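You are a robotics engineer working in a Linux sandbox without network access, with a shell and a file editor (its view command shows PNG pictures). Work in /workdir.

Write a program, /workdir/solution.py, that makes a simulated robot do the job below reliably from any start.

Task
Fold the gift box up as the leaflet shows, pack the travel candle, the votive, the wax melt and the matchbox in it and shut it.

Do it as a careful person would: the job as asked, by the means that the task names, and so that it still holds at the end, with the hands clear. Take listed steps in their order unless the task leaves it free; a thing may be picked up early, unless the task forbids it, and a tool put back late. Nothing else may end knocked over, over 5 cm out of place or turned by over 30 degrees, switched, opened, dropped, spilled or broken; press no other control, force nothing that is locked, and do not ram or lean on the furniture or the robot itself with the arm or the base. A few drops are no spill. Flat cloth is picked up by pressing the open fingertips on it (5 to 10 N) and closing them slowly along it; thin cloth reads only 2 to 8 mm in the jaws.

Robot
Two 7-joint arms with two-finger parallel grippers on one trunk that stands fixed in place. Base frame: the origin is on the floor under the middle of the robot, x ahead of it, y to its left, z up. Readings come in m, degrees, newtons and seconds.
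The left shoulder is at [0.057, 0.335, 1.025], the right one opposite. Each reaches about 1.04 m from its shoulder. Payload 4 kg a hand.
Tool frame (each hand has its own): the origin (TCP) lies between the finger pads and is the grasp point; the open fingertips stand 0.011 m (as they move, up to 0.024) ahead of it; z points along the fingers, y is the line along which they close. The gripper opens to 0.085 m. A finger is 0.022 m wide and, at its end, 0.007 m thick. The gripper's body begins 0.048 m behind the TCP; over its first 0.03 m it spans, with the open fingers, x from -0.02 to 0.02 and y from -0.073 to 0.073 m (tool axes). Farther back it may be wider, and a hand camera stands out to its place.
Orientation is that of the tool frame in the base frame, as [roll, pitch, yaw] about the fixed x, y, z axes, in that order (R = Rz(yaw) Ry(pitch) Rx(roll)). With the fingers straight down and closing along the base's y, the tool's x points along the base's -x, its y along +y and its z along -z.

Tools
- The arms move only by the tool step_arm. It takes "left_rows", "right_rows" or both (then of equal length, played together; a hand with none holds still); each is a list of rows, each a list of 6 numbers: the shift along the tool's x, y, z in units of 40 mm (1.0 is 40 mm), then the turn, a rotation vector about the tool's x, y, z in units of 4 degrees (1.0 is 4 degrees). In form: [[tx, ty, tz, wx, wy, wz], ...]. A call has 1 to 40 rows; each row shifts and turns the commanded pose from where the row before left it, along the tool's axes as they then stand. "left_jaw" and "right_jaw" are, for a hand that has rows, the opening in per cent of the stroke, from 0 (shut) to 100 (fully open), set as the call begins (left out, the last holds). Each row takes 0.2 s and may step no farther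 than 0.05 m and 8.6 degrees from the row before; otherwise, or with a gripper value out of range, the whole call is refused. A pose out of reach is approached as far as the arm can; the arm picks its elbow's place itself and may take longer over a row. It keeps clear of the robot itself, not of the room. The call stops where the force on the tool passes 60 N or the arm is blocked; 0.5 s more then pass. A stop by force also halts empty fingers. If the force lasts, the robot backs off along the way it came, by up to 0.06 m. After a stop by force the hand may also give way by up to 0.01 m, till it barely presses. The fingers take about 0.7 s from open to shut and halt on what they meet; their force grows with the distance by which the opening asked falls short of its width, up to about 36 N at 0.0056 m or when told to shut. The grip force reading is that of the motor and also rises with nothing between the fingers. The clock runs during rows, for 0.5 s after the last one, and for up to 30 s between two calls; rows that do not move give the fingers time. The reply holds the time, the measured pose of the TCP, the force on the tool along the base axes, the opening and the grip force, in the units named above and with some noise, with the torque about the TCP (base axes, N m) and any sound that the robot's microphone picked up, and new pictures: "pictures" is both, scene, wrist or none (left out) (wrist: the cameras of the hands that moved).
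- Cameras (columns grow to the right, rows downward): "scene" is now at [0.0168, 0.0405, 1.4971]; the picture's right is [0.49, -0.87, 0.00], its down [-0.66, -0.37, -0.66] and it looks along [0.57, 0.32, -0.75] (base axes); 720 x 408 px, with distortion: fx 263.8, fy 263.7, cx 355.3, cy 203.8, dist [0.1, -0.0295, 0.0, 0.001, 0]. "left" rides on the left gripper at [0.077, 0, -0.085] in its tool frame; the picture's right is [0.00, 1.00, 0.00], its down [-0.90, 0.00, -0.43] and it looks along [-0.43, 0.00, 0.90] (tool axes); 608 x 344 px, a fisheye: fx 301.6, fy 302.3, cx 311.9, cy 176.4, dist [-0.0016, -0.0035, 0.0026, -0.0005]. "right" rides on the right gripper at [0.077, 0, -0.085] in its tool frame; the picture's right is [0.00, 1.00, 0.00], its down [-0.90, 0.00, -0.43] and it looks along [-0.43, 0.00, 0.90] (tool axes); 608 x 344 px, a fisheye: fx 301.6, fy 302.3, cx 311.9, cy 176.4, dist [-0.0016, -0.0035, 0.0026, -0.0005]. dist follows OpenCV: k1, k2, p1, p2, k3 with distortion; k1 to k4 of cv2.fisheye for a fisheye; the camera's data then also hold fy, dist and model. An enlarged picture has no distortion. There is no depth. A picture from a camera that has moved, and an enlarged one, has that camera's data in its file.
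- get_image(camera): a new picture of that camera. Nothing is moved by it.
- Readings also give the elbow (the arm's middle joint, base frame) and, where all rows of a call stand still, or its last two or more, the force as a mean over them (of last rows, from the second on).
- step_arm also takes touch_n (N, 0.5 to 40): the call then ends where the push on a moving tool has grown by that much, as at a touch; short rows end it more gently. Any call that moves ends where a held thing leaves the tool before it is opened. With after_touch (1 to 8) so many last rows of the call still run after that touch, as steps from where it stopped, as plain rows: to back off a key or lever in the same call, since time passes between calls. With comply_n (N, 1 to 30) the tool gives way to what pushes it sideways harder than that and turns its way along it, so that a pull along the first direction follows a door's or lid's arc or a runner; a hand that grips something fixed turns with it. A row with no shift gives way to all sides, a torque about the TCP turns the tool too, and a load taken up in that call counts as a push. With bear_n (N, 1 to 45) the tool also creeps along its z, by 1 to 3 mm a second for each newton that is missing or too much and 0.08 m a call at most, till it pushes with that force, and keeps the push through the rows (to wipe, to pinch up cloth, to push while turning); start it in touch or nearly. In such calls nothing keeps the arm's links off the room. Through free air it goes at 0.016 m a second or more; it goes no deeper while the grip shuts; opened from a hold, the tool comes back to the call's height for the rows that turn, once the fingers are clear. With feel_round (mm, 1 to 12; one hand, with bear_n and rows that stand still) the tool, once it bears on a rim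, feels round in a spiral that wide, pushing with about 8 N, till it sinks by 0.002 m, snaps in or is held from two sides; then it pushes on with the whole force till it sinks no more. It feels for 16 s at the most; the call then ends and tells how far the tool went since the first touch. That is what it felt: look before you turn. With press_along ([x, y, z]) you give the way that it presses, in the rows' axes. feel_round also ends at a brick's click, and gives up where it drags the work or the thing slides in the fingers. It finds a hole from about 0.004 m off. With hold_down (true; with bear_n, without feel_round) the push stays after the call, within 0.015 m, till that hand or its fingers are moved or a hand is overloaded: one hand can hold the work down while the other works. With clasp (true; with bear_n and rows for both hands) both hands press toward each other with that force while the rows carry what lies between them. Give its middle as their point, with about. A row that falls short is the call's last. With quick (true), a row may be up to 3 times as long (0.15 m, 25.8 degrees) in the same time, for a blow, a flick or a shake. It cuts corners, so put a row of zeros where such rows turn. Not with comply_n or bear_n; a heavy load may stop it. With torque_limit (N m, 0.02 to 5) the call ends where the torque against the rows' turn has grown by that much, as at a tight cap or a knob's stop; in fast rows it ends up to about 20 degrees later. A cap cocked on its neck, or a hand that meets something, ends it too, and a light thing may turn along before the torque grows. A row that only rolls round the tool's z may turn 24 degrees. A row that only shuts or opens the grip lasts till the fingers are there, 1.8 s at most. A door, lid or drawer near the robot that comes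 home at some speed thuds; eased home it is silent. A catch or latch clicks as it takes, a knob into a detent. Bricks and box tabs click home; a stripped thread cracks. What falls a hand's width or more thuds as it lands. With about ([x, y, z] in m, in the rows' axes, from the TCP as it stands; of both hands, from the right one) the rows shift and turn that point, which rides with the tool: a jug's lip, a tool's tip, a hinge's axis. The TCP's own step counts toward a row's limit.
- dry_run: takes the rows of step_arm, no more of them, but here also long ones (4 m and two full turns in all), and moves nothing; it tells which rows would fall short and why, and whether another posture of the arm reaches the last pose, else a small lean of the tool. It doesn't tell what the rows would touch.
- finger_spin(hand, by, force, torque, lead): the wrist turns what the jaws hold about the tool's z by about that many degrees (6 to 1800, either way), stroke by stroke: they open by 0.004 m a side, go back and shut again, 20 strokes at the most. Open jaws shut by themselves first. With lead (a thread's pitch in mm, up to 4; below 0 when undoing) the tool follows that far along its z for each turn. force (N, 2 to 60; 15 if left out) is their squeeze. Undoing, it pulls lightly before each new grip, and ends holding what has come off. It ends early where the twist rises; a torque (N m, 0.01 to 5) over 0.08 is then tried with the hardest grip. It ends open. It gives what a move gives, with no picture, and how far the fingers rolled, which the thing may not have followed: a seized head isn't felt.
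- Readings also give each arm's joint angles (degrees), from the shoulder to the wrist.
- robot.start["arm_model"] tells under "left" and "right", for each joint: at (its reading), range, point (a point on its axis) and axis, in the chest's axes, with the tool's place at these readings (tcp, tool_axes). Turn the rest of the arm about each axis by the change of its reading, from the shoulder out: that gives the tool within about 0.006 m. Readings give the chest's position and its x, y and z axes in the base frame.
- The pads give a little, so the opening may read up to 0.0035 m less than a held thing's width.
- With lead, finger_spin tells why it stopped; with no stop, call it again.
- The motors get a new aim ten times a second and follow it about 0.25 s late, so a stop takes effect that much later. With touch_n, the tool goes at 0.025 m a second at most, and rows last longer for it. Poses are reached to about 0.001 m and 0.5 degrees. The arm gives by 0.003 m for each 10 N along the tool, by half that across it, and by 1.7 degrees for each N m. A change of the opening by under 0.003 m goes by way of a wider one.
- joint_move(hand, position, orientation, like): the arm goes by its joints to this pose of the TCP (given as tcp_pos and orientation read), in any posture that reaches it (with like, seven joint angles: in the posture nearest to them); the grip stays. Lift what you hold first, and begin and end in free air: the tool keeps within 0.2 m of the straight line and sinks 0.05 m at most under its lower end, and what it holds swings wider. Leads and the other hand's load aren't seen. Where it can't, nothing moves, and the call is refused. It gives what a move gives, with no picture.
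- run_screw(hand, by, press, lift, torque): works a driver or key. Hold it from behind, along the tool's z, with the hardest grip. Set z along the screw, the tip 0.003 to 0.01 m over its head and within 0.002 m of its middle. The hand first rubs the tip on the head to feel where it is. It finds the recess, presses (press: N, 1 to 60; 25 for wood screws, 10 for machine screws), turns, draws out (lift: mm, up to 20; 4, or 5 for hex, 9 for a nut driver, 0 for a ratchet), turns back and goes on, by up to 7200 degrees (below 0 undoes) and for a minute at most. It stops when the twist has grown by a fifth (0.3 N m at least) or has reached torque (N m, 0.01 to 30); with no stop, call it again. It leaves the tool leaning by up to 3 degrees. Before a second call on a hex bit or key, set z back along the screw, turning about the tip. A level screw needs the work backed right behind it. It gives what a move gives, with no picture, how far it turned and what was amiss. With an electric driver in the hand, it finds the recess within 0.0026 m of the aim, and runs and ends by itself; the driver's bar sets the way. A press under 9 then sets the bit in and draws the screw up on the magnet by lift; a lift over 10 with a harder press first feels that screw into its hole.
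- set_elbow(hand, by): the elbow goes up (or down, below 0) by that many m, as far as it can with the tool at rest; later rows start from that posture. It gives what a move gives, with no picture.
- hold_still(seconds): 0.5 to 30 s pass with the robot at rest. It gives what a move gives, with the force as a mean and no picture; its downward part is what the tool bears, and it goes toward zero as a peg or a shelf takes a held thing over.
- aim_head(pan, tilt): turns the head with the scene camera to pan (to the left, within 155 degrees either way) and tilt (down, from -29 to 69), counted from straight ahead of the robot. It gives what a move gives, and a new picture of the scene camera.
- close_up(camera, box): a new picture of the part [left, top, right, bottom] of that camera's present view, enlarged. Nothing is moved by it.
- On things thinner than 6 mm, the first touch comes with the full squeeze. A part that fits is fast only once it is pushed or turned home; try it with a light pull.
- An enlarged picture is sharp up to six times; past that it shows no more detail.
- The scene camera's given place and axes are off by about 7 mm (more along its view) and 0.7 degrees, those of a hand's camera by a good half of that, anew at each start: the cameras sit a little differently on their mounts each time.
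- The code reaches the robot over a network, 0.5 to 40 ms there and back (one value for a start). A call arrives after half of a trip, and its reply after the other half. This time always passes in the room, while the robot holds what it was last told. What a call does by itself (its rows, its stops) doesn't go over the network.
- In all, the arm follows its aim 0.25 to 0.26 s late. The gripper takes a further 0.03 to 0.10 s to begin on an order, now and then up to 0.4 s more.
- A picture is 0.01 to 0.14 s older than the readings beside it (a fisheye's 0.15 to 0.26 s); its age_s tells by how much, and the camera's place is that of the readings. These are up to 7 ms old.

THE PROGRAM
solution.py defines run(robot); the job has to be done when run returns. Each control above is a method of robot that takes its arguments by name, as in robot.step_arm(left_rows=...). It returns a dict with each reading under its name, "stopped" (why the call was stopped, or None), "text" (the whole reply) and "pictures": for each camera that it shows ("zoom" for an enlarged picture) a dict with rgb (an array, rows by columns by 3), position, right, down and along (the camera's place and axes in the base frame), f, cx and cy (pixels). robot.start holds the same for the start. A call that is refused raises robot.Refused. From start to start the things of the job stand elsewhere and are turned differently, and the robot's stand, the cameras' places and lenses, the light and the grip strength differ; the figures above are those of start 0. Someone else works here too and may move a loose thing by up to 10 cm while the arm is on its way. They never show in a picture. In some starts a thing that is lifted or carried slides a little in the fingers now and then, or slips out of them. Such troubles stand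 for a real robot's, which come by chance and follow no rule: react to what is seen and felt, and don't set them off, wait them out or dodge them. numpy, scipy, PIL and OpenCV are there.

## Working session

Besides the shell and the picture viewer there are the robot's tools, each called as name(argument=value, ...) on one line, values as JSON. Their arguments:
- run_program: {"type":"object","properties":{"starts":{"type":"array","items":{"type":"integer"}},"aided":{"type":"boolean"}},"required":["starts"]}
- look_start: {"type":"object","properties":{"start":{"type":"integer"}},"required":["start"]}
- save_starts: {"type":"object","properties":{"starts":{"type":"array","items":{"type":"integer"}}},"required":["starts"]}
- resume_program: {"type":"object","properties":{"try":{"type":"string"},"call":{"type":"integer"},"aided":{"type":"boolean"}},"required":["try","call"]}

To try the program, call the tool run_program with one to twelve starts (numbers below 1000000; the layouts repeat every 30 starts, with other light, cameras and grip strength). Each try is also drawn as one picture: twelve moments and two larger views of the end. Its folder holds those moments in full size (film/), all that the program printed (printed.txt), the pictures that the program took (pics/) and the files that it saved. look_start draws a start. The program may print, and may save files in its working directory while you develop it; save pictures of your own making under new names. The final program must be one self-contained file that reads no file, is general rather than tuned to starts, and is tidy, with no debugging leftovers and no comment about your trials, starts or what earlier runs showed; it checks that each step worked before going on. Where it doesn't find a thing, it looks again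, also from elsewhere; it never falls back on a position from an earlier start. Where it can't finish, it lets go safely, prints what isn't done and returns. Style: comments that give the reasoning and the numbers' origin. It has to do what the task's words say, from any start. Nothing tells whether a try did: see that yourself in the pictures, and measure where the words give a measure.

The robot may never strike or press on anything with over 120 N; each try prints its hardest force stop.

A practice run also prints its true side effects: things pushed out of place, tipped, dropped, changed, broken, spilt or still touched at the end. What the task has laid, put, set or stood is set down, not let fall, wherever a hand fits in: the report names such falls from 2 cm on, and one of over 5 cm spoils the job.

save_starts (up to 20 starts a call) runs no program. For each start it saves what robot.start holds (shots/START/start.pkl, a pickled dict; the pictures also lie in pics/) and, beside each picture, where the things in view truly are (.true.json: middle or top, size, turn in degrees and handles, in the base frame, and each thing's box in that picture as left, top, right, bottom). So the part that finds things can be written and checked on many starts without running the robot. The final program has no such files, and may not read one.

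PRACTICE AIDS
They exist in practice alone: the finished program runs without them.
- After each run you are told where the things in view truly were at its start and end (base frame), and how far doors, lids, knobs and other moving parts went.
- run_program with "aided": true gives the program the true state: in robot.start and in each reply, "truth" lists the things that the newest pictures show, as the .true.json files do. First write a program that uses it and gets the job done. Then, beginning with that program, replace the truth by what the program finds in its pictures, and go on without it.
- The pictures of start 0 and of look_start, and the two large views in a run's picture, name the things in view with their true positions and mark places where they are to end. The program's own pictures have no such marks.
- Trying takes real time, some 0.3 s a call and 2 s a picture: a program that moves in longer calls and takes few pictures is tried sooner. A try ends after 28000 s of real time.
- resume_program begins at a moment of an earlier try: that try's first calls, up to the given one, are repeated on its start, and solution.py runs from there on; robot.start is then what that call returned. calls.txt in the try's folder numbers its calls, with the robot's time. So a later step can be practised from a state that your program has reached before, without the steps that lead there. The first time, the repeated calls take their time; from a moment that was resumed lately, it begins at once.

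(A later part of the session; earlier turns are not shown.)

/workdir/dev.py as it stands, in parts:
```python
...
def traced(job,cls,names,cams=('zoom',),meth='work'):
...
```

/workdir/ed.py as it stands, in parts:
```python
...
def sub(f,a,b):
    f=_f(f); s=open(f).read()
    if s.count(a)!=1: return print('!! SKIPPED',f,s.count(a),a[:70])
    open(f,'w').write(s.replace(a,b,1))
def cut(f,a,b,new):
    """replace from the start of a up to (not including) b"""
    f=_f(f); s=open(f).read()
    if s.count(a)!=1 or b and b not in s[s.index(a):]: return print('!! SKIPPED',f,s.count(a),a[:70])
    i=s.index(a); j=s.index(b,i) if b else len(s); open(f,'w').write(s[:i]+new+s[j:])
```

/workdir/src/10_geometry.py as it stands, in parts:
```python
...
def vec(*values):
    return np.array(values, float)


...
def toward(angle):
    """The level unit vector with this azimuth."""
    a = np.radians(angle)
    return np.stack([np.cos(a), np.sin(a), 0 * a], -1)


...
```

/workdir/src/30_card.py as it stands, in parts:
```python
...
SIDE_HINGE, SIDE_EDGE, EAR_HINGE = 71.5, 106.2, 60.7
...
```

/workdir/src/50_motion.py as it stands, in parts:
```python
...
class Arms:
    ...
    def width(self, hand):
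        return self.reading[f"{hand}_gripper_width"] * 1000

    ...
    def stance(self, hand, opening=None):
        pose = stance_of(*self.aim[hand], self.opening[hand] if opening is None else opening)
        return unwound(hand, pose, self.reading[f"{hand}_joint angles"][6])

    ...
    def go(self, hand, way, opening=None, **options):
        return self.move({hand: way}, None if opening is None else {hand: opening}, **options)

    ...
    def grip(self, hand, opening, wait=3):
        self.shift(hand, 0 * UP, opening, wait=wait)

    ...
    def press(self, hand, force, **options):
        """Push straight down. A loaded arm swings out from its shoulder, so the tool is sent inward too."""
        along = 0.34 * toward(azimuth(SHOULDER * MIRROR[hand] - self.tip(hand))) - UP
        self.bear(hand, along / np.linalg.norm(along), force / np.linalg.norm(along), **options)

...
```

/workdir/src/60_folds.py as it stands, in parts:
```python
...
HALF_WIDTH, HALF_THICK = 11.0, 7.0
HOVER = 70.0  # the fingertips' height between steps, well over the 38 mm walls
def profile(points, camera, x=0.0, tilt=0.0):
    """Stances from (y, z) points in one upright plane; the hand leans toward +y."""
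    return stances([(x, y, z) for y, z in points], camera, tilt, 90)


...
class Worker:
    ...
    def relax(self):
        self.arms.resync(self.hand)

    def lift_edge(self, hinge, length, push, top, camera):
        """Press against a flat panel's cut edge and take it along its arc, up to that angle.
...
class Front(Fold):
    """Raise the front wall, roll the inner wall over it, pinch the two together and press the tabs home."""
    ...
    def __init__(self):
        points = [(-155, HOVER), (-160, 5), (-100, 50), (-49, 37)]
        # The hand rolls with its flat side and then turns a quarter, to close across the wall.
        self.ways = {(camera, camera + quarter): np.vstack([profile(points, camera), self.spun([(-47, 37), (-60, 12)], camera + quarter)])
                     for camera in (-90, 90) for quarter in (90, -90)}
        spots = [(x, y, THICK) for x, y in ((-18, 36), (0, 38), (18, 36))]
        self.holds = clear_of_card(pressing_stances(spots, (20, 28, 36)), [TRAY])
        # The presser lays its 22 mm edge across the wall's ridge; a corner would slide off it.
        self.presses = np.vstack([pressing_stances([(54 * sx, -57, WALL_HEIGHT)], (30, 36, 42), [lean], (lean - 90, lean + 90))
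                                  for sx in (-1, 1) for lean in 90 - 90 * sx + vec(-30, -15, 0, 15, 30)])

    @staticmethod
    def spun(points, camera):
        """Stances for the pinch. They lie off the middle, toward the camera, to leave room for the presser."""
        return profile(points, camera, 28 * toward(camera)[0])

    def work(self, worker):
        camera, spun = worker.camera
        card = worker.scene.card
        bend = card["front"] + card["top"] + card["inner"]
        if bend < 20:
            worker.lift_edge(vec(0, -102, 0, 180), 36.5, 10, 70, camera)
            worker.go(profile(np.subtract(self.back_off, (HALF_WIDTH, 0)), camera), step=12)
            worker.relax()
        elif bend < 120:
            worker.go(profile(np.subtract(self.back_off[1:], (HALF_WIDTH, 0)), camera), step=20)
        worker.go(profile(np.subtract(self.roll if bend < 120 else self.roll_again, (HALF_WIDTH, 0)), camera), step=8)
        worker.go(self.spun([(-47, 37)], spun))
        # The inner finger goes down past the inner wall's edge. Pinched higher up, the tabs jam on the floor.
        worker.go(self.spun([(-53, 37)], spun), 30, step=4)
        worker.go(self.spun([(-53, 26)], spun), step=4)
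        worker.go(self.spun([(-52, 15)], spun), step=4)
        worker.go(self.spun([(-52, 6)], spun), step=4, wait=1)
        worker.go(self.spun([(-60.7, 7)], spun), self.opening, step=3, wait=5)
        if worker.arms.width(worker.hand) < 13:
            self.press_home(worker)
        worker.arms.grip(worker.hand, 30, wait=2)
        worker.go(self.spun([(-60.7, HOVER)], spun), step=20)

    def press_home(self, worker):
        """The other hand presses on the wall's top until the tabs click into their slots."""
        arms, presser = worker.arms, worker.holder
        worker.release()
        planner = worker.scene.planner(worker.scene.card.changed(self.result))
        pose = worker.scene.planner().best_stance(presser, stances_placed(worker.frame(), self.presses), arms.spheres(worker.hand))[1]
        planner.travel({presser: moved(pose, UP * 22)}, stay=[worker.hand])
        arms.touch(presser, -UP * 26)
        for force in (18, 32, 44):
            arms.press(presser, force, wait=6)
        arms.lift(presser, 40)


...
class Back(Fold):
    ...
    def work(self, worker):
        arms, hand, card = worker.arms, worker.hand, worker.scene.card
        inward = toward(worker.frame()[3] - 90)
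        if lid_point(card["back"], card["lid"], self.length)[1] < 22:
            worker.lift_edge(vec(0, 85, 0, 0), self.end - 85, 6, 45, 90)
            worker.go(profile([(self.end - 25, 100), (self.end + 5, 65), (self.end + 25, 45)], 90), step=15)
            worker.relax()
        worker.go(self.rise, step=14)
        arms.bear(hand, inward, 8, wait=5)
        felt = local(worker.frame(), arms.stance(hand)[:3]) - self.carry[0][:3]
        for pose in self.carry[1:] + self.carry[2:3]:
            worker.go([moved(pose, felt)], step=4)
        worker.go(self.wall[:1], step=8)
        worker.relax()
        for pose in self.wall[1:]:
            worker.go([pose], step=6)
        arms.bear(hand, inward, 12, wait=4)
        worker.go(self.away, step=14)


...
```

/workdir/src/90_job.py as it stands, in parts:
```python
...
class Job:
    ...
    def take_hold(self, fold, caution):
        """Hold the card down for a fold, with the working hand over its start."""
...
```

```bash
cd /workdir && cat src/50_* src/90_*
```

```text
# ---------------------------------------------------------------------------------------------
# Moving the arms
# ---------------------------------------------------------------------------------------------

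STROKE = 85.0
ROW_SHIFT, ROW_TURN, ROWS_PER_CALL = 40.0, 4.0, 40  # step_arm's units and its longest call
# A row may go 50 mm and 8.6 degrees; a leaning hand's rows come out up to a sixth over their stances'.
FAST_STEP, FAST_TURN = 42.0, 7.2
AMPLE, HOPELESS = 16.0, -100.0  # margins beyond which more, or less, makes no difference


class Arms:
    """Sends ways of stances to the robot and keeps track of the poses that it aims at."""

    def __init__(self, robot):
        self.robot = robot
        self.reading = robot.start
        self.opening = {hand: min(self.width(hand), STROKE) for hand in HANDS}
        self.aim = {hand: self.measured(hand) for hand in HANDS}

    def measured(self, hand):
        axes = Rotation.from_euler("xyz", self.reading[f"{hand}_orientation"], degrees=True).as_matrix()
        return vec(*self.reading[f"{hand}_tcp_pos"]) * 1000, axes

    def width(self, hand):
        return self.reading[f"{hand}_gripper_width"] * 1000

    def force(self, hand):
        return vec(*self.reading.get(f"{hand}_mean force", self.reading[f"{hand}_wrist_force"]))

    def elbow(self, hand):
        return vec(*self.reading[f"{hand}_elbow"]) * 1000

    def tip(self, hand):
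        tcp, axes = self.measured(hand)
        return tcp + axes[:, 2] * tip_length(self.width(hand))

    def spheres(self, hand):
        tcp, axes = self.measured(hand)
        return arm_spheres(hand, tcp[None], axes[None], self.width(hand), self.elbow(hand)[None])[0]

    def stance(self, hand, opening=None):
        pose = stance_of(*self.aim[hand], self.opening[hand] if opening is None else opening)
        return unwound(hand, pose, self.reading[f"{hand}_joint angles"][6])

    def resync(self, *hands):
        """Aim where the hands are. In free air this drops the offset that a push has left behind."""
        for hand in hands:
            self.aim[hand] = self.measured(hand)

    def move(self, ways, openings=None, step=30.0, wait=0, **options):
        """Play a list of stances for each hand given; True if a touch ended it early."""
        self.opening.update(openings or {})
        tracks = {}
        for hand, way in ways.items():
            way = np.vstack([self.stance(hand), way])
            way[1:, 5] += wrap(way[1, 5] - way[0, 5]) - (way[1, 5] - way[0, 5])
            tracks[hand] = subdivided(way, step_counts(way, step, FAST_TURN))
        count = max(map(len, tracks.values())) + wait
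        tracks = {hand: track[np.minimum(np.arange(count), len(track) - 1)] for hand, track in tracks.items()}
        arguments = {f"{hand}_jaw": 100 * width / STROKE for hand, width in (openings or {}).items()}
        for first in range(0, count, ROWS_PER_CALL):
            for hand, track in tracks.items():
                tcp, axes = tool_pose(track[first:first + ROWS_PER_CALL], self.opening[hand])
                back = np.concatenate([self.aim[hand][1][None], axes[:-1]]).transpose(0, 2, 1)
                shifts = (back @ np.diff(np.vstack([self.aim[hand][0], tcp]), axis=0)[:, :, None])[:, :, 0]
                turns = Rotation.from_matrix(back @ axes).as_rotvec(degrees=True)
                arguments[f"{hand}_rows"] = np.hstack([shifts / ROW_SHIFT, turns / ROW_TURN]).round(6).tolist()
                self.aim[hand] = (tcp[-1], axes[-1])
            self.reading = self.robot.step_arm(**arguments, **options)
            stopped = self.reading["stopped"] or ""
            if stopped or "out of reach" in self.reading["text"]:
                self.resync(*ways)
                if "touch_n" in options and "changed" in stopped:
                    return True
                if "held thing left" not in stopped:
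                    raise Blocked(stopped or "a pose was out of reach")
                # Card that was only pressed counts as held too. The way is clear either way, and
                # whoever carries a thing checks the grip at its end.
                row = min(first + int(re.search(r"row (\d+)", stopped).group(1)), count - 1)
                return self.move({hand: track[row:] for hand, track in tracks.items()}, step=step + 3, **options)
            if "bear_n" in options:  # a bearing tool creeps by itself, so only its reading tells where it is
                self.aim.update({hand: (self.measured(hand)[0], self.aim[hand][1]) for hand in ways})
        return False

    def go(self, hand, way, opening=None, **options):
        return self.move({hand: way}, None if opening is None else {hand: opening}, **options)

    def shift(self, hand, by, opening=None, **options):
        return self.go(hand, moved(self.stance(hand, opening), by), opening, **options)

    def grip(self, hand, opening, wait=3):
        self.shift(hand, 0 * UP, opening, wait=wait)

    def touch(self, hand, by, force=3):
        """Go slowly until something is felt; False if nothing was."""
        return self.shift(hand, by, step=2, touch_n=force)

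    def bear(self, hand, direction, force, by=0 * UP, **options):
        """Push that hard in a direction of the base frame."""
        along = (direction @ self.aim[hand][1]).tolist()
        self.shift(hand, by, bear_n=force, press_along=along, **options)

    def press(self, hand, force, **options):
        """Push straight down. A loaded arm swings out from its shoulder, so the tool is sent inward too."""
        along = 0.34 * toward(azimuth(SHOULDER * MIRROR[hand] - self.tip(hand))) - UP
        self.bear(hand, along / np.linalg.norm(along), force / np.linalg.norm(along), **options)

    def lift(self, hand, by=55):
        """Go up by that much. After a push the first part of the way only unloads the arm, so it may take two goes."""
        height = self.tip(hand)[2] + by
        for _ in range(2):
            if self.tip(hand)[2] < height - 6:
                self.shift(hand, UP * (height - self.tip(hand)[2]), step=20)
                self.resync(hand)

    def level_elbow(self, hand, tolerance=90):
        """Bring the elbow back up if it has swung away from where the plans expect it."""
        tcp, axes = self.measured(hand)
        expected = joint_angles(hand, tcp[None], axes[None])[1][0]
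        if np.linalg.norm(expected - self.elbow(hand)) > tolerance:
            self.reading = self.robot.set_elbow(hand=hand, by=0.3)
            self.resync(hand)


def way_through(poses, is_clear):
    """A way from the first stance to the second by any of the others. Legs are tested only when needed."""
    rows = np.maximum(cdist(poses[:, :3], poses[:, :3]) / FAST_STEP, cdist(poses[:, 3:], poses[:, 3:]) / FAST_TURN)
    cost = rows ** 2 + 0.1  # short legs between clear stances are the likeliest to be clear
    passed = set()
    for _ in range(150):
        before, path = dijkstra(cost, indices=1, return_predecessors=True)[1], [0]
        while path[-1] > 1 or len(path) == 1:
            path.append(before[path[-1]])
        if path[-1] != 1:
            return None
        for leg in set(zip(path, path[1:])) - passed:
            if is_clear(poses[list(leg)]):
                passed.add(leg)
            else:
                cost[leg] = cost[leg[::-1]] = np.inf
        if passed.issuperset(zip(path, path[1:])):
            way = [0]
            while way[-1] != 1:
                way.append(next(i for i in path[::-1] if (way[-1], i) in passed or is_clear(poses[[way[-1], i]])))
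            return poses[way]
    return None


class Planner:
    """Finds postures and ways that keep the arms off each other and off what is on the table."""

    def __init__(self, arms, table, points):
        self.arms, self.table = arms, table
        self.points = points
        self.tree = cKDTree(points)

    def including(self, *points):
        return Planner(self.arms, self.table, np.vstack([self.points, *points]))

    def room_gap(self, spheres):
        bulk = spheres[..., FINGER_SPHERES:, :]
        return np.minimum(point_gap(spheres, self.tree), (bulk[..., 2] - bulk[..., 3]).min(-1) - self.table)

    def clearance_test(self, hand, ends, opening, others, load):
        """A test for stances: are they in reach and 10 mm from everything, or near an end of the way that isn't?"""
        def margins(poses):
            spare, spheres, _ = postures(hand, poses, opening)
            gaps = [spare + 16, self.room_gap(spheres), sphere_gap(spheres, others) - 8]
            if load is not None:
                gaps.append(self.tree.query(poses[:, None, :3] + load, distance_upper_bound=60)[0].min(1) + 6)
            return np.array(gaps)

        def test(poses):
            needed = (at_ends[:, None] + 0.15 * cdist(poses[:, :3], ends[:, :3])).min(2)
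            return (margins(poses) >= np.minimum(needed, 12) - 2).all(0)

        at_ends = margins(ends)
        return test

    def route(self, hand, start, goal, opening, others, load=None):
        """A clear way: straight, over a height, or through seeded random stances. None if there is none."""
        ends = np.array([start, goal])
        test = self.clearance_test(hand, ends, opening, others, load)
        random = np.random.default_rng(0)
        # A load stays low if it can, so that it can't fall far.
        for height in (110, 200, 340) if load is None else (0, 110, 200):
            above = np.array([moved(pose, UP * max(self.table + height - pose[2], 0)) for pose in ends])
            for way in (ends, np.array([start, *above, goal])):
                if test(sampled(way)).all():
                    return way
            if load is not None or height > 300:
                scatter = (130, 130, 0, 25, 25, 40) if load is None else (130, 130, 0, 0, 0, 20)
                poses = start + random.uniform(-0.3, 1.3, (500, 6)).clip(0, 1) * (goal - start)
                poses += random.normal(0, scatter, (500, 6)) * random.uniform(0, 1, (500, 1))
                poses[:, 2] = random.uniform(ends[:, 2].min(), above[:, 2].max(), 500)
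                way = way_through(np.vstack([ends, above, poses[test(poses)][:200]]), lambda leg: test(sampled(leg)).all())
                if way is not None:
                    return way
        return None

    def parking_stance(self, hand, busy):
        """An upright stance on the arm's own side, well above the work and away from some spheres."""
        arms, side = self.arms, MIRROR[hand][1]
        poses = np.array([stance((x, y * side, self.table + z), 0)
                          for z in (220, 320) for x, y in ((400, 470), (280, 480), (340, 620), (200, 740))])
        spare, spheres, _ = postures(hand, poses)
        margins = np.min([4 * spare + 20, self.room_gap(spheres), sphere_gap(spheres, busy) - 40], 0)
        poses = poses[np.argsort(-np.minimum(margins, 40), kind="stable")]
        for pose in poses:
            if self.route(hand, arms.stance(hand), unwound(hand, pose), arms.opening[hand], arms.spheres(other(hand))) is not None:
                return pose
        return poses[0]

    def park(self, hand):
        self.travel({hand: self.parking_stance(hand, self.arms.spheres(other(hand)))})

    def legs(self, order, openings, load):
        """The ways for moves made one after the other, or None if one of them isn't clear."""
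        here = {hand: self.arms.stance(hand, openings[hand]) for hand in HANDS}
        bulk = {hand: self.arms.spheres(hand) for hand in HANDS}
        legs = []
        for hand, goal in order:
            goal = unwound(hand, goal)
            there = postures(hand, goal, openings[hand])[1][0]
            if sphere_gap(there, bulk[other(hand)]) < -5:
                return None
            way = self.route(hand, here[hand], goal, openings[hand], bulk[other(hand)], load.get(hand))
            if way is None:
                return None
            legs.append((hand, way))
            here[hand], bulk[hand] = goal, there
        return legs

    def can_overlap(self, legs, openings):
        """Whether two arms' ways stay apart when they are played together, row for row."""
        tracks = [sampled(way, FAST_STEP, FAST_TURN) for _, way in legs]
        rows = np.arange(max(map(len, tracks)))
        a, b = (postures(hand, track[np.minimum(rows, len(track) - 1)], openings[hand])[1]
                for (hand, _), track in zip(legs, tracks))
        gaps = np.array([sphere_gap(one, two) for one, two in zip(a, b)])
        return gaps.min() >= min(25, gaps[0] - 1, gaps[-1] - 1)

    def orders(self, goals, stay):
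        """The orders in which hands can go to their goals: directly, and then with arms stepping aside first."""
        direct = [list(order) for order in itertools.permutations(goals.items())]
        yield from direct
        busy = {hand: np.vstack([self.arms.spheres(hand), *postures(hand, goals.get(hand, self.arms.stance(hand)))[1]]) for hand in HANDS}
        parks = [(hand, self.parking_stance(hand, busy[other(hand)])) for hand in HANDS if hand not in stay]
        yield from (list(first) + order for count in (1, 2) for first in itertools.permutations(parks, count)
                    for order in direct if first[-1][0] != order[0][0])

    def travel(self, goals, openings=None, load=None, stay=()):
        """Take hands through free air to stances."""
        self.arms.resync(*goals)
        widths = {**self.arms.opening, **(openings or {})}
        legs = next(filter(None, (self.legs(order, widths, load or {}) for order in self.orders(goals, stay))), None)
        if legs is None:
            raise Failed("found no free way for the arms")
        together = len(legs) == 2 and self.can_overlap(legs, widths)
        for group in [legs] if together else [[leg] for leg in legs]:
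            ways = {hand: sampled(way, FAST_STEP, FAST_TURN)[1:] for hand, way in group}
            jaws = {hand: width for hand, width in (openings or {}).items() if hand in ways}
            self.arms.move(ways, jaws, step=FAST_STEP + 3, wait=1)
            self.arms.resync(*ways)
            for hand in ways:
                self.arms.level_elbow(hand)

    def sweep(self, hand, way, opening=0.0):
        """The margin of a worker's way, and the spheres that it sweeps.

        A margin counts mm of clearance or half degrees at a joint, whichever are fewer.
        """
        spare, spheres, joints = postures(hand, sampled(way, 35, 25), opening)
        if spare.min() < -20 or np.abs(np.diff(joints[:, 6])).max(initial=0) > 180:
            return HOPELESS, spheres
        return min(2 * spare.min(), self.room_gap(spheres).min(), AMPLE), spheres

    def best_stance(self, hand, poses, busy, opening=0.0):
        """The margin and the best of some stances beside the spheres of the other arm."""
        spare, spheres, _ = postures(hand, poses, opening)
        # Of equally free stances: the most upright, which slips least, and the nearest.
        change = wrap(poses[:, 3:] - self.arms.stance(hand)[3:])
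        effort = 0.08 * np.linalg.norm(poses[:, 3:5], axis=1) + 0.01 * np.linalg.norm(change, axis=1)
        margins = np.minimum(2 * spare, AMPLE)
        order = np.argsort(effort - margins)
        best, best_score = order[0], -np.inf
        for part in np.array_split(order, len(order) // 40 + 1):
            if margins[part[0]] - effort[part[0]] <= best_score:
                break
            gaps = np.minimum(self.room_gap(spheres[part]), sphere_gap(spheres[part], busy) - 5)
            margins[part] = np.minimum(margins[part], gaps)
            pick = part[np.argmax(margins[part] - effort[part])]
            if margins[pick] - effort[pick] > best_score:
                best, best_score = pick, margins[pick] - effort[pick]
        return margins[best], poses[best]
# ---------------------------------------------------------------------------------------------
# The job
# ---------------------------------------------------------------------------------------------

class Job:
    def __init__(self, robot):
        self.arms = Arms(robot)
        self.scene = Scene(robot, self.arms)
        self.handler, self.stager = Handler(self.scene), None
        # In the leaflet's order.
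        self.folds = [side_crease(1), side_crease(-1), Ears(1), Ears(-1), Front(),
                      Back("raise the back wall", FLAP_EDGE - LID_HINGE, TRAY), LayBack(), flap_crease(), wing_crease(1), wing_crease(-1),
                      Back("stand the lid up again", FLAP_HINGE - LID_HINGE, LID_READY), Shut()]

    def steps(self):
        return [self.find_things, self.prepare] + [self.fold_next] * (len(self.folds) - 1) + [self.pack_next] * len(SLOTS) + [self.fold_next]

    def left_to_do(self):
        folds = [fold.task for fold in self.folds]
        return folds[:-1] + [f"pack the {name}" for name in SLOTS if name not in self.scene.packed] + folds[-1:]

    def find_things(self):
        """A first look and touch correct the scene camera; the second look then maps the table truly."""
        scene = self.scene
        scene.survey()
        scene.calibrate(min(HANDS, key=lambda hand: np.linalg.norm(scene.card.frame()[:3] - SHOULDER * MIRROR[hand])))
        scene.survey()
        self.stager = Stager(scene, self.handler)

    def prepare(self):
        self.choose_side()
        self.stager.stage(self.folds)
        self.scene.calibrate(other(self.scene.calibrated[0]))

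    def choose_side(self):
        """Of a left and a right fold, the one that is in better reach comes first."""
        pair = self.folds[:2]
        if len({fold.task.replace("left", "right") for fold in pair}) == 1:
            self.folds[:2] = sorted(pair, key=lambda fold: -min(self.stager.margin(self.scene.card.frame(), fold), GOOD_MARGIN))

    def pack_next(self):
        if not self.scene.packed:
            self.stager.stage(self.folds)
        self.handler.pack(next(name for name in SLOTS if name not in self.scene.packed))

    def take_hold(self, fold, caution):
        """Hold the card down for a fold, with the working hand over its start."""
        scene, arms = self.scene, self.arms
        for _ in range(5):
            self.stager.stage(self.folds)
            planned = fold.frame(scene.card)
            _, hand, camera, hold = fold.plan(scene.planner(), planned, caution)
            if hand is None:
                break
            holder, over = other(hand), np.r_[hold[:2], planned[2] + HOVER, hold[3:]]
            scene.planner(scene.card).travel({holder: over, hand: stances_placed(planned, fold.ways[camera][0])}, dict.fromkeys(HANDS, 0))
            for each in HANDS:
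                arms.level_elbow(each, 25)
            scene.look([*HANDS, "scene"])
            frame = fold.frame(scene.card)
            if np.linalg.norm(frame[:2] - planned[:2]) > 12 or abs(wrap(frame[3] - planned[3])) > 6:
                continue
            hold = stances_placed(vec(*frame[:3], frame[3] - planned[3]), moved(hold, -planned[:3]))
            arms.go(holder, [moved(hold, UP * 45), moved(hold, UP * 10)], step=20)
            arms.touch(holder, -UP * 16)
            arms.press(holder, fold.force, wait=6, hold_down=True)
            # One camera alone may err by 5 mm, so its view counts only if it shows more than that.
            before = scene.card
            scene.look([hand])
            if np.linalg.norm(scene.card.frame()[:2] - before.frame()[:2]) < 10:
                scene.card = before
            return Worker(scene, hand, fold.frame(scene.card), camera)
        raise Failed("the arms can't both reach the box")

    def fold_next(self):
        self.choose_side()
        scene, fold = self.scene, self.folds[0]
        trouble, caution = "the card did not stay folded", 0.0
        for _ in range(4):
            worker = self.take_hold(fold, caution)
            try:
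                fold.work(worker)
                worker.relax()
                worker.release()
            except Blocked as stop:
                trouble = stop
                self.withdraw()
                caution += 15
            scene.look([*HANDS, "scene"], fold)
            if fold.done(scene.card):
                del self.folds[0]
                return
        raise Failed(trouble)

    def withdraw(self):
        """Set down whatever is held, let go and take both hands up."""
        arms = self.arms
        for hand in HANDS * 2:  # one arm may have to wait until the other is out of its way
            try:
                arms.resync(hand)
                if arms.width(hand) > max(arms.opening[hand] + 2, 25):
                    arms.touch(hand, -UP * 200)
                if arms.width(hand) > THICK / 2 and (arms.width(hand) > arms.opening[hand] + 1 or arms.opening[hand] < 12):
                    arms.grip(hand, min(arms.width(hand) + 14, STROKE))
                if self.scene.card:
                    arms.lift(hand, self.scene.card["z"] + 130 - arms.tip(hand)[2])
            except (Failed, arms.robot.Refused) as trouble:
                print(f"The {hand} hand could not withdraw: {trouble}")


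def run(robot):
    job = Job(robot)
    try:
        for step in job.steps():
            step()
    except (Failed, robot.Refused) as trouble:
        print(f"Stopped: {trouble}. Not done: {'; '.join(job.left_to_do())}.")
    job.withdraw()
```

```bash
cd /workdir && cat src/30_* && cat src/10_* | sed -n 1,147p
```

```text
# ---------------------------------------------------------------------------------------------
# The card
# ---------------------------------------------------------------------------------------------

# The flat blank in its own frame: the origin under the middle of the base, y toward the lid,
# z up. Measured in hand-camera pictures laid flat onto the table's plane.
THICK = 3.0
SIDE_HINGE, SIDE_EDGE, EAR_HINGE = 71.5, 106.2, 60.7
FRONT_HINGE, TOP_HINGE, INNER_HINGE, INNER_EDGE = -64.0, -99.2, -105.9, -138.2
BACK_HINGE, LID_HINGE, FLAP_HINGE, FLAP_EDGE = 64.2, 99.1, 217.3, 243.8
WING_HINGE, WING_EDGE = 67.0, 93.5
WALL_HEIGHT = 38.0
SIDE_NAME = {-1: "left", 1: "right"}


def symmetric(*right_half):
    return list(right_half) + [(-x, y) for x, y in right_half[::-1]]


def card_panels():
    """Each panel's parent, a point on its hinge, the way it extends from there, and its outline."""
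    panels = {
        "base": (None, (0, 0), (0, 1), symmetric((SIDE_HINGE, FRONT_HINGE), (SIDE_HINGE, BACK_HINGE))),
        "front": ("base", (0, FRONT_HINGE), (0, -1), symmetric((SIDE_HINGE, FRONT_HINGE), (SIDE_HINGE, TOP_HINGE))),
        "top": ("front", (0, TOP_HINGE), (0, -1), symmetric((68, TOP_HINGE), (68, INNER_HINGE))),
        "inner": ("top", (0, INNER_HINGE), (0, -1),
                  symmetric((68, INNER_HINGE), (65.2, INNER_EDGE), (57.5, INNER_EDGE), (53.5, -141.2),
                            (25, -141.2), (20.5, INNER_EDGE))),
        "back": ("base", (0, BACK_HINGE), (0, 1), symmetric((SIDE_HINGE, BACK_HINGE), (SIDE_HINGE, LID_HINGE))),
        "lid": ("back", (0, LID_HINGE), (0, 1), symmetric((WING_HINGE, LID_HINGE), (WING_HINGE, FLAP_HINGE))),
        "flap": ("lid", (0, FLAP_HINGE), (0, 1), symmetric((62, FLAP_HINGE), (50.5, FLAP_EDGE))),
    }
    wall = [(SIDE_HINGE, -EAR_HINGE), (SIDE_EDGE, -EAR_HINGE), (SIDE_EDGE, EAR_HINGE), (SIDE_HINGE, EAR_HINGE)]
    ear = [(74.5, EAR_HINGE), (104.1, EAR_HINGE), (104.1, 84), (94.3, 103.8), (74.5, 103.8)]
    wing = [(WING_HINGE, 105), (76, 109.3), (86, 120.5), (WING_EDGE, 135), (WING_EDGE, 200.3), (WING_HINGE, 210.7)]
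    for sx, name in SIDE_NAME.items():
        panels[f"{name} side"] = ("base", (sx * SIDE_HINGE, 0), (sx, 0), np.multiply(wall, (sx, 1)))
        panels[f"{name} wing"] = ("lid", (sx * WING_HINGE, 0), (sx, 0), np.multiply(wing, (sx, 1)))
        for sy, end in ((-1, "front"), (1, "back")):
            panels[f"{name} {end} ear"] = (f"{name} side", (0, sy * EAR_HINGE), (0, sy), np.multiply(ear, (sx, sy)))
    return {name: (parent, vec(*hinge, THICK / 2), np.cross(vec(*out, 0), UP),
                   np.c_[outline, np.zeros(len(outline))])
            for name, (parent, hinge, out, outline) in panels.items()}


PANELS = card_panels()


def panel_cover(outline, spacing=9):
    """Points that cover a panel, for clearances."""
    low, high = outline.min(0), outline.max(0)
    contour = outline[:, :2].astype(np.float32)
    grid = [(x, y, 0) for x in np.arange(low[0], high[0], spacing) for y in np.arange(low[1], high[1], spacing)
            if cv2.pointPolygonTest(contour, (x, y), False) > 0]
    return np.vstack([along_outline(outline, spacing), outline] + grid) + UP * THICK / 2


PANEL_COVER = {name: panel_cover(panel[3]) for name, panel in PANELS.items()}


class Card:
    """The box as it lies: x, y, the table's height z, yaw, and each hinge's angle by its panel's name.

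    The angle of "base" is the body's tilt, which is below 0 when its front is off the table.
    """

    def __init__(self, values):
        self.values = {**dict.fromkeys(PANELS, 0.0), **values}

    def __getitem__(self, name):
        return self.values[name]

    def changed(self, values):
        return Card({**self.values, **values})

    def frame(self):
        return vec(self["x"], self["y"], self["z"], self["yaw"])

    def maps(self):
        """For each panel, the rotation and shift that take its flat points to the base frame."""
        turns = turn(np.array([panel[2] * self[name] for name, panel in PANELS.items()]))
        maps = {None: (turn_about(UP, self["yaw"]), self.frame()[:3])}
        for (name, (parent, hinge, _, _)), fold in zip(PANELS.items(), turns):
            axes, shift = maps[parent]
            maps[name] = (axes @ fold, shift + axes @ (hinge - fold @ hinge))
        del maps[None]
        lowest = min((PANELS[name][3] @ maps[name][0][2] + maps[name][1][2]).min() for name in ("base", "lid"))
        return {name: (axes, shift + UP * (self["z"] - lowest)) for name, (axes, shift) in maps.items()}

    def lid_frame(self):
        """The level frame in which the lid has its flat coordinates, were it pressed to the table."""
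        axes, shift = self.maps()["lid"]
        hinge = axes @ (EY * LID_HINGE) + shift - toward(self["yaw"] + 90) * LID_HINGE
        return vec(hinge[0], hinge[1], self["z"], self["yaw"])

    def points(self, names=PANELS):
        maps = self.maps()
        return np.vstack([PANEL_COVER[name] @ maps[name][0].T + maps[name][1] for name in names])


def lid_point(back, lid, distance):
    """(y, z) in the box's frame of a point in the lid's plane, that far from the lid's hinge."""
    wall = (LID_HINGE - BACK_HINGE) * toward(back) + distance * toward(back + lid)
    return vec(BACK_HINGE + wall[0], THICK / 2 + wall[1])


"""Fold the gift box as its leaflet shows, pack the four things in it and shut it.

Lengths are in mm, angles in degrees and forces in N; the robot's metres are converted where they
come in. One hand holds the card down while the other, with shut fingers, folds it. A model of the
card is fitted to the pictures before and after every fold, and a model of the arms picks the hand
and the postures that reach the work without touching anything else.
"""
import itertools
import re

import cv2
import numpy as np
from scipy import ndimage
from scipy.sparse.csgraph import dijkstra
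from scipy.spatial import cKDTree
from scipy.spatial.distance import cdist
from scipy.spatial.transform import Rotation

HANDS = ("left", "right")
EX, EY, UP = np.eye(3)


class Failed(Exception):
    """A step that could not be done."""


class Blocked(Failed):
    """A move that the robot stopped, or could not finish."""


# ---------------------------------------------------------------------------------------------
# Geometry
# ---------------------------------------------------------------------------------------------

def vec(*values):
    return np.array(values, float)


def wrap(angle):
    return (angle + 180) % 360 - 180


def other(hand):
    return HANDS[hand == "left"]


def azimuth(v):
    return np.degrees(np.arctan2(v[..., 1], v[..., 0]))


def toward(angle):
    """The level unit vector with this azimuth."""
    a = np.radians(angle)
    return np.stack([np.cos(a), np.sin(a), 0 * a], -1)


def turn(rotation_vector):
    return Rotation.from_rotvec(np.radians(rotation_vector)).as_matrix()


def turn_about(axis, angle):
    return turn(np.multiply.outer(angle, axis))


def placed(frame, points):
    """Points given in a level frame (x, y, z, yaw), in the base frame."""
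    return np.asarray(points, float) @ turn_about(UP, frame[3]).T + frame[:3]


def local(frame, points):
    return (np.asarray(points, float) - frame[:3]) @ turn_about(UP, frame[3])


def along_outline(corners, spacing):
    """Points evenly spread along a closed polygon."""
    points = []
    for a, b in zip(corners, np.roll(corners, -1, 0)):
        n = max(1, round(np.linalg.norm(b - a) / spacing))
        points.append(a + np.outer((np.arange(n) + 0.5) / n, b - a))
    return np.vstack(points)


# A stance is a hand's pose as six numbers: the fingertips' place; the lean of the hand from the
# upright, as a level vector in degrees; and the azimuth of its camera side. A straight line
# between two stances never takes the wrist the long way round.

def stance(tip, camera, tilt=0.0, lean=0.0):
    return np.r_[tip, tilt * toward(lean)[:2], camera].astype(float)


def stances(tips, camera, tilt=0.0, lean=0.0):
    return np.array([stance(tip, camera, tilt, lean) for tip in tips])


def moved(pose, shift):
    return pose + np.r_[shift, 0, 0, 0]


def stances_placed(frame, poses):
    out = np.array(poses, float)
    out[..., :3] = placed(frame, out[..., :3])
    out[..., 3:5] = out[..., 3:5] @ turn_about(UP, frame[3])[:2, :2].T
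    out[..., 5] += frame[3]
    return out


def leaning(lean):
    return turn(np.stack([-lean[..., 1], lean[..., 0], 0 * lean[..., 0]], -1))


def tip_length(opening):
    """From the TCP to the fingertips: 11 mm when open, 24 when shut, on a 57.5 mm link's arc."""
    return np.sqrt(57.5 ** 2 - (opening / 2 - 5.7) ** 2) - 33


def tool_pose(pose, opening):
    """The TCP and the tool's axes of stances."""
    axes = leaning(pose[..., 3:5]) @ turn_about(UP, pose[..., 5]) * [1, -1, -1]
    return pose[..., :3] - axes[..., 2] * tip_length(opening), axes


def stance_of(tcp, axes, opening):
    z = axes[:, 2]
    lean = np.degrees(np.arccos(np.clip(-z[2], -1, 1))) * toward(azimuth(-z))[:2]
    return np.r_[tcp + z * tip_length(opening), lean, azimuth(leaning(lean).T @ axes[:, 0])]


def step_counts(way, step, turn_step):
    """How many steps of at most this size each leg of a way takes."""
    legs = np.diff(way, axis=0)
    steps = np.maximum(np.linalg.norm(legs[:, :3], axis=1) / step,
                       np.linalg.norm(legs[:, 3:], axis=1) / turn_step)
    return np.maximum(1, np.ceil(steps - 1e-6)).astype(int)


def subdivided(way, counts):
    """The stances after each step, without the first."""
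    return np.vstack([np.linspace(a, b, n + 1)[1:] for a, b, n in zip(way, way[1:], counts)])


def sampled(way, step=25, turn_step=10):
    way = np.array(way, float)
    if len(way) == 1:
        return way
    return np.vstack([way[:1], subdivided(way, step_counts(way, step, turn_step))])
```

```bash
cd /workdir && cat > x2.py <<'EOF'
def work(self, worker):
    camera, spun = worker.camera; arms=worker.arms; hand=worker.hand
    X=8
    sp=lambda pts: profile(pts, spun, X*toward(spun)[0])
    worker.lift_edge(vec(0, -102, 0, 180), 36.5, 10, 70, camera)
    worker.go(profile(np.subtract(self.back_off, (HALF_WIDTH, 0)), camera), step=12)
    worker.relax()
    worker.go(profile(np.subtract(self.roll, (HALF_WIDTH, 0)), camera), step=8)
    worker.go(sp([(-47, 37)]))
    worker.go(sp([(-53, 37)]), 30, step=4)
    worker.go(sp([(-53, 26),(-53,15)]), step=4)
    worker.go(sp([(-52, 5)]), step=4)
    arms.press(hand, 12, wait=4)
    worker.go(sp([(-55, 3)]), 22, step=3, wait=3)
    worker.go(sp([(-58, 3)]), 15, step=3, wait=3)
    worker.go(sp([(-60.7, 4)]), 8, step=3, wait=3)
    worker.go(sp([(-60.7, 4)]), 0, step=3, wait=3)
    worker.go(sp([(-60.7, 6)]), 30, step=3, wait=3)
    worker.go(sp([(-60.7, HOVER)]), step=20)
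Front.work=work
def EXPERIMENT(job):
    traced(job,Front,['base','front','top','inner','left side','right side','left front ear','right front ear'],('zoom',))
    fold=job.folds[0]; w=job.take_hold(fold,0); fold.work(w)
EOF
./B exp=x2.py from=055_start60:6
```

```text
055_start60 call 164
```

resume_program(try="055_start60", call=164, aided=true)

```text
start 60: the program ran to its end; ended at 340 s after 49 calls; force stops 0; side effects: gift is still touched; picture: runs/059_start60/film.png
truly, at the start (base frame, m): gift box middle [0.604, 0.075, 0.741], turned -58.0 degrees; travel candle middle [0.481, 0.241, 0.753], turned 29.0 degrees; gift box inside top [0.606, 0.075, 0.743], turned -58.0 degrees; votive middle [0.729, -0.093, 0.754], turned 173.0 degrees; wax melt middle [0.65, 0.29, 0.749], turned 33.0 degrees; matchbox middle [0.821, 0.021, 0.748], turned 115.0 degrees; gift box right front ear middle [0.582, -0.044, 0.741], turned to 0.0 degrees (shut 90.0, open 0.0); gift box inner wall middle [0.5, 0.009, 0.741], turned to 0.0 degrees (shut 90.0, open 0.0); gift box wall top middle [0.517, 0.02, 0.741], turned to 0.0 degrees (shut 90.0, open 0.0); gift box front wall middle [0.535, 0.031, 0.741], turned to -0.0 degrees (shut 90.0, open 0.0); gift box left back ear middle [0.626, 0.193, 0.741], turned to 0.0 degrees (shut 90.0, open 0.0); gift box right side middle [0.651, -0.001, 0.741], turned to 0.0 degrees (shut 90.0, open 0.0); gift box left side middle [0.557, 0.15, 0.741], turned to 0.0 degrees (shut 90.0, open 0.0); leaflet middle [0.802, 0.427, 0.873], turned -47.0 degrees; gift box left lid wing middle [0.698, 0.227, 0.741], turned to 0.0 degrees (shut 90.0, open 0.0); gift box left front ear middle [0.488, 0.106, 0.741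], turned to 0.0 degrees (shut 90.0, open 0.0)
truly, at the end (base frame, m): gift box middle [0.504, 0.174, 0.741], turned -150.0 degrees; travel candle middle [0.561, 0.365, 0.753], turned 29.0 degrees; gift box inside top [0.505, 0.172, 0.743], turned -150.0 degrees; votive middle [0.729, -0.093, 0.754], turned 173.0 degrees; wax melt middle [0.65, 0.29, 0.749], turned 33.0 degrees; matchbox middle [0.821, 0.021, 0.748], turned 115.0 degrees; gift box right back ear middle [0.489, 0.096, 0.759], turned to 90.9 degrees (shut 90.0, open 0.0); gift box wall top middle [0.474, 0.227, 0.777], turned to 77.5 degrees (shut 90.0, open 0.0); gift box back wall middle [0.545, 0.103, 0.741], turned to 0.3 degrees (shut 90.0, open 0.0); gift box inner wall middle [0.476, 0.223, 0.761], turned to 101.1 degrees (shut 90.0, open 0.0); gift box front wall middle [0.472, 0.229, 0.759], turned to 89.3 degrees (shut 90.0, open 0.0); gift box left back ear middle [0.579, 0.148, 0.759], turned to 93.5 degrees (shut 90.0, open 0.0); gift box right side middle [0.442, 0.138, 0.759], turned to 88.8 degrees (shut 90.0, open 0.0); gift box left front ear middle [0.518, 0.252, 0.759], turned to 89.4 degrees (shut 90.0, open 0.0); gift box right front ear middle [0.43, 0.201, 0.759], turned to 89.4 degrees (shut 90.0, open 0.0); gift box left side middle [0.566, 0.209, 0.759], turned to 88.9 degrees (shut 90.0, open 0.0)
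truly, parts that move: gift box right front ear turns from 90 (shut) to 0 (open) degrees: 0 at the start, 0 to 100.9 on the way, 89.4 at the end; gift box inner wall turns from 90 (shut) to 0 (open) degrees: 0 at the start, 0 to 107.8 on the way, 101.1 at the end; gift box wall top turns from 90 (shut) to 0 (open) degrees: 0 at the start, 0 to 97.8 on the way, 77.5 at the end; gift box front wall turns from 90 (shut) to 0 (open) degrees: -0 at the start, -0 to 91.3 on the way, 89.3 at the end; gift box left back ear turns from 90 (shut) to 0 (open) degrees: 0 at the start, 0 to 93.6 on the way, 93.5 at the end; gift box right side turns from 90 (shut) to 0 (open) degrees: 0 at the start, 0 to 90.8 on the way, 88.8 at the end; gift box left side turns from 90 (shut) to 0 (open) degrees: 0 at the start, 0 to 90.8 on the way, 88.9 at the end; gift box left lid wing turns from 90 (shut) to 0 (open) degrees: 0 at the start, 0 to 0 on the way, 0 at the end
```

```bash
cd /workdir && ./L 60 0 v | cut -d' ' -f3- | cut -c1-190 | tail -n 16
```

```text
lift_edge:1041 L[1 -150.4 -0.3]F[-0 -1 3] R[8 28.6 5.2]F[-0 -1 27] w0,0 base=0 front=0 top=-0 inner=-0 LS=85 RS=82 LFE=91 RFE=93 box [0.2 0.1] -0.0
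lift_edge:1042 L[1 -150 -0.3]F[1 -9 4] R[8 28.8 5.2]F[-0 -1 28] w0,0 base=0 front=0 top=-0 inner=-0 LS=85 RS=82 LFE=91 RFE=93 box [0.2 0.1] -0.0
lift_edge:1048 L[0.4 -124.9 32.7]F[-0 -4 3] R[8.2 29 5.3]F[2 2 28] w0,0 base=0 front=6 top=50 inner=17 LS=85 RS=82 LFE=91 RFE=93 box [0.3 2.3] -0.0
work:2162 L[-0.2 -153.9 4]F[-0 -1 0] R[8.2 29 5.3]F[1 2 29] w0,0 base=0 front=1 top=22 inner=5 LS=85 RS=82 LFE=91 RFE=93 box [0.3 2.3] -0.0
work:2164 L[-1.1 -48 39.4]F[2 -3 8] R[8 29 5.3]F[1 1 28] w0,0 base=0 front=91 top=72 inner=16 LS=85 RS=85 LFE=100 RFE=101 box [0.3 2.3] -0.0
work:2165 L[-7.6 -46.1 39.4]F[1 0 5] R[8.9 28.5 5.3]F[0 1 28] w0,0 base=0 front=91 top=76 inner=12 LS=85 RS=85 LFE=100 RFE=101 box [-0.6 2.8] -0.0
work:2166 L[-7.8 -51.7 38.5]F[1 1 3] R[8.9 28.5 5.3]F[1 2 28] w30,0 base=0 front=90 top=78 inner=13 LS=86 RS=86 LFE=97 RFE=98 box [-0.6 2.8] -0.0
work:2167 L[-8.6 -51.4 16.9]F[-1 0 4] R[8.9 28.5 5.3]F[-0 2 29] w30,0 base=0 front=91 top=96 inner=35 LS=90 RS=90 LFE=95 RFE=95 box [-0.6 2.8] -0.0
work:2168 L[-8.8 -50.5 7.3]F[-0 3 2] R[8.9 28.5 5.3]F[1 2 29] w31,0 base=0 front=91 top=98 inner=42 LS=91 RS=91 LFE=94 RFE=94 box [-0.6 2.8] -0.0
press:773 L[-8.6 -50.3 2]F[-0 2 7] R[8.1 28.9 5.3]F[1 2 28] w31,0 base=0 front=90 top=98 inner=43 LS=91 RS=91 LFE=92 RFE=92 box [0.3 2.3] -0.0
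work:2170 L[-8.5 -53.2 2]F[-2 5 7] R[8 28.8 5.3]F[0 1 28] w25,0 base=0 front=88 top=98 inner=54 LS=90 RS=90 LFE=89 RFE=89 box [0.3 2.3] -0.0
work:2171 L[-8.5 -55.1 2.2]F[-2 6 7] R[8.1 28.6 5.3]F[1 2 28] w21,0 base=0 front=88 top=89 inner=70 LS=90 RS=90 LFE=89 RFE=89 box [0.3 2.3] -0.0
work:2172 L[-7.7 -60.3 2.3]F[-1 5 6] R[8.5 29.6 5.4]F[0 1 28] w10,0 base=0 front=90 top=72 inner=108 LS=89 RS=89 LFE=90 RFE=90 box [-0.2 1.4] -0.0
work:2173 L[-7.6 -60.3 2.3]F[-2 3 7] R[8.5 29.6 5.4]F[0 1 28] w10,0 base=0 front=90 top=73 inner=107 LS=89 RS=89 LFE=90 RFE=90 box [-0.2 1.4] -0.0
work:2174 L[-7.2 -63.9 1.4]F[-2 -1 4] R[8.5 29.6 5.4]F[1 1 28] w31,0 base=0 front=89 top=76 inner=102 LS=89 RS=89 LFE=89 RFE=89 box [-0.2 1.4] -0.0
work:2175 L[-5.5 -62.9 64.3]F[0 0 1] R[8.5 29.6 5.4]F[0 -0 28] w30,0 base=0 front=89 top=78 inner=101 LS=89 RS=89 LFE=89 RFE=89 box [-0.2 1.4] -0.0
```

```bash
cd /workdir && ./L 60 0 v | grep -c heard; cat > e.py <<'EOF'
from ed import *
sub('60','''        self.ways = {(camera, camera + quarter): np.vstack([profile(points, camera), self.spun([(-47, 37), (-60, 12)], camera + quarter)])
                     for camera in (-90, 90) for quarter in (90, -90)}
''','''        self.ways = {(camera, spun): np.vstack([profile(points, camera), profile([(-47, 37), (-55, 4)], spun), self.aside(spun)])
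                     for camera in (-90, 90) for spun in (camera + 90, camera - 90)}
''')
sub('60','''    def spun(points, camera):
        """Stances for the pinch. They lie off the middle, toward the camera, to leave room for the presser."""
        return profile(points, camera, 28 * toward(camera)[0])
''','''    def aside(camera, z=10):
        """The pinch's last stance. It lies off the middle, toward the camera, to leave room for the presser."""
        return profile([(-EAR_HINGE, z)], camera, 28 * toward(camera)[0])
''')
cut('60','''        worker.go(self.spun([(-47, 37)], spun))
''','''    def press_home''','''        worker.go(profile([(-47, 37)], spun))
        # The tabs scrape over the floor. They jam there if the wall is pushed on its face, which also
        # pushes it down; so the inner finger goes to the floor between them and pushes the cut edge.
        worker.go(profile([(-53, 37), (-53, 15), (-52, 5)], spun), 30, step=4)
        arms.press(hand, 10, wait=3)
        worker.go(profile([(-55, 3)], spun), 22, step=3, wait=1)
        worker.go(profile([(-EAR_HINGE, 4)], spun), self.opening, step=2, wait=4)
        if arms.width(hand) < 13:
            worker.go(np.vstack([profile([(-EAR_HINGE, 10)], spun), self.aside(spun)]), 13, step=6)
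            arms.grip(hand, self.opening)
            self.press_home(worker)
        arms.grip(hand, 30, wait=2)
        worker.go(self.aside(spun, HOVER), step=20)

''')
sub('60','''        camera, spun = worker.camera
        card = worker.scene.card
''','''        arms, hand, card = worker.arms, worker.hand, worker.scene.card
        camera, spun = worker.camera
''')
EOF
python3 e.py; cat ed.py; sed -n '/^class Front/,/^LID_TILT/p' src/60_* | tail -n 45
cat > x3.py <<'EOF'
_init=Job.__init__
def __init__(job,robot):
    _init(job,robot)
    traced(job,Front,['base','front','top','inner','left side','right side','left front ear','right front ear'])
    for c in (Back,LayBack): traced(job,c,['base','back','lid','flap','left wing','right wing','left back ear','right back ear'])
    traced(job,Shut,['base','back','lid','flap','left wing','right wing','left back ear','right back ear','left side'])
Job.__init__=__init__
EOF
./B exp=x3.py from=055_start60:6 until=9
```

```text
0
import glob
def _f(f): return glob.glob(f'/workdir/src/{f}*.py')[0] if f.isdigit() else '/workdir/'+f
def sub(f,a,b):
    f=_f(f); s=open(f).read()
    if s.count(a)!=1: return print('!! SKIPPED',f,s.count(a),a[:70])
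    open(f,'w').write(s.replace(a,b,1))
def cut(f,a,b,new):
    """replace from the start of a up to (not including) b"""
    f=_f(f); s=open(f).read()
    if s.count(a)!=1 or b and b not in s[s.index(a):]: return print('!! SKIPPED',f,s.count(a),a[:70])
    i=s.index(a); j=s.index(b,i) if b else len(s); open(f,'w').write(s[:i]+new+s[j:])

    @staticmethod
    def aside(camera, z=10):
        """The pinch's last stance. It lies off the middle, toward the camera, to leave room for the presser."""
        return profile([(-EAR_HINGE, z)], camera, 28 * toward(camera)[0])

    def work(self, worker):
        arms, hand, card = worker.arms, worker.hand, worker.scene.card
        camera, spun = worker.camera
        bend = card["front"] + card["top"] + card["inner"]
        if bend < 20:
            worker.lift_edge(vec(0, -102, 0, 180), 36.5, 10, 70, camera)
            worker.go(profile(np.subtract(self.back_off, (HALF_WIDTH, 0)), camera), step=12)
            worker.relax()
        elif bend < 120:
            worker.go(profile(np.subtract(self.back_off[1:], (HALF_WIDTH, 0)), camera), step=20)
        worker.go(profile(np.subtract(self.roll if bend < 120 else self.roll_again, (HALF_WIDTH, 0)), camera), step=8)
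        worker.go(profile([(-47, 37)], spun))
        # The tabs scrape over the floor. They jam there if the wall is pushed on its face, which also
        # pushes it down; so the inner finger goes to the floor between them and pushes the cut edge.
        worker.go(profile([(-53, 37), (-53, 15), (-52, 5)], spun), 30, step=4)
        arms.press(hand, 10, wait=3)
        worker.go(profile([(-55, 3)], spun), 22, step=3, wait=1)
        worker.go(profile([(-EAR_HINGE, 4)], spun), self.opening, step=2, wait=4)
        if arms.width(hand) < 13:
            worker.go(np.vstack([profile([(-EAR_HINGE, 10)], spun), self.aside(spun)]), 13, step=6)
            arms.grip(hand, self.opening)
            self.press_home(worker)
        arms.grip(hand, 30, wait=2)
        worker.go(self.aside(spun, HOVER), step=20)

    def press_home(self, worker):
        """The other hand presses on the wall's top until the tabs click into their slots."""
        arms, presser = worker.arms, worker.holder
        worker.release()
        planner = worker.scene.planner(worker.scene.card.changed(self.result))
        pose = worker.scene.planner().best_stance(presser, stances_placed(worker.frame(), self.presses), arms.spheres(worker.hand))[1]
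        planner.travel({presser: moved(pose, UP * 22)}, stay=[worker.hand])
        arms.touch(presser, -UP * 26)
        for force in (18, 32, 44):
            arms.press(presser, force, wait=6)
        arms.lift(presser, 40)


LID_TILT = 32.0  # a hand that leans back this far gets its fingertip behind the lid, and its body stays clear
055_start60 call 164
```

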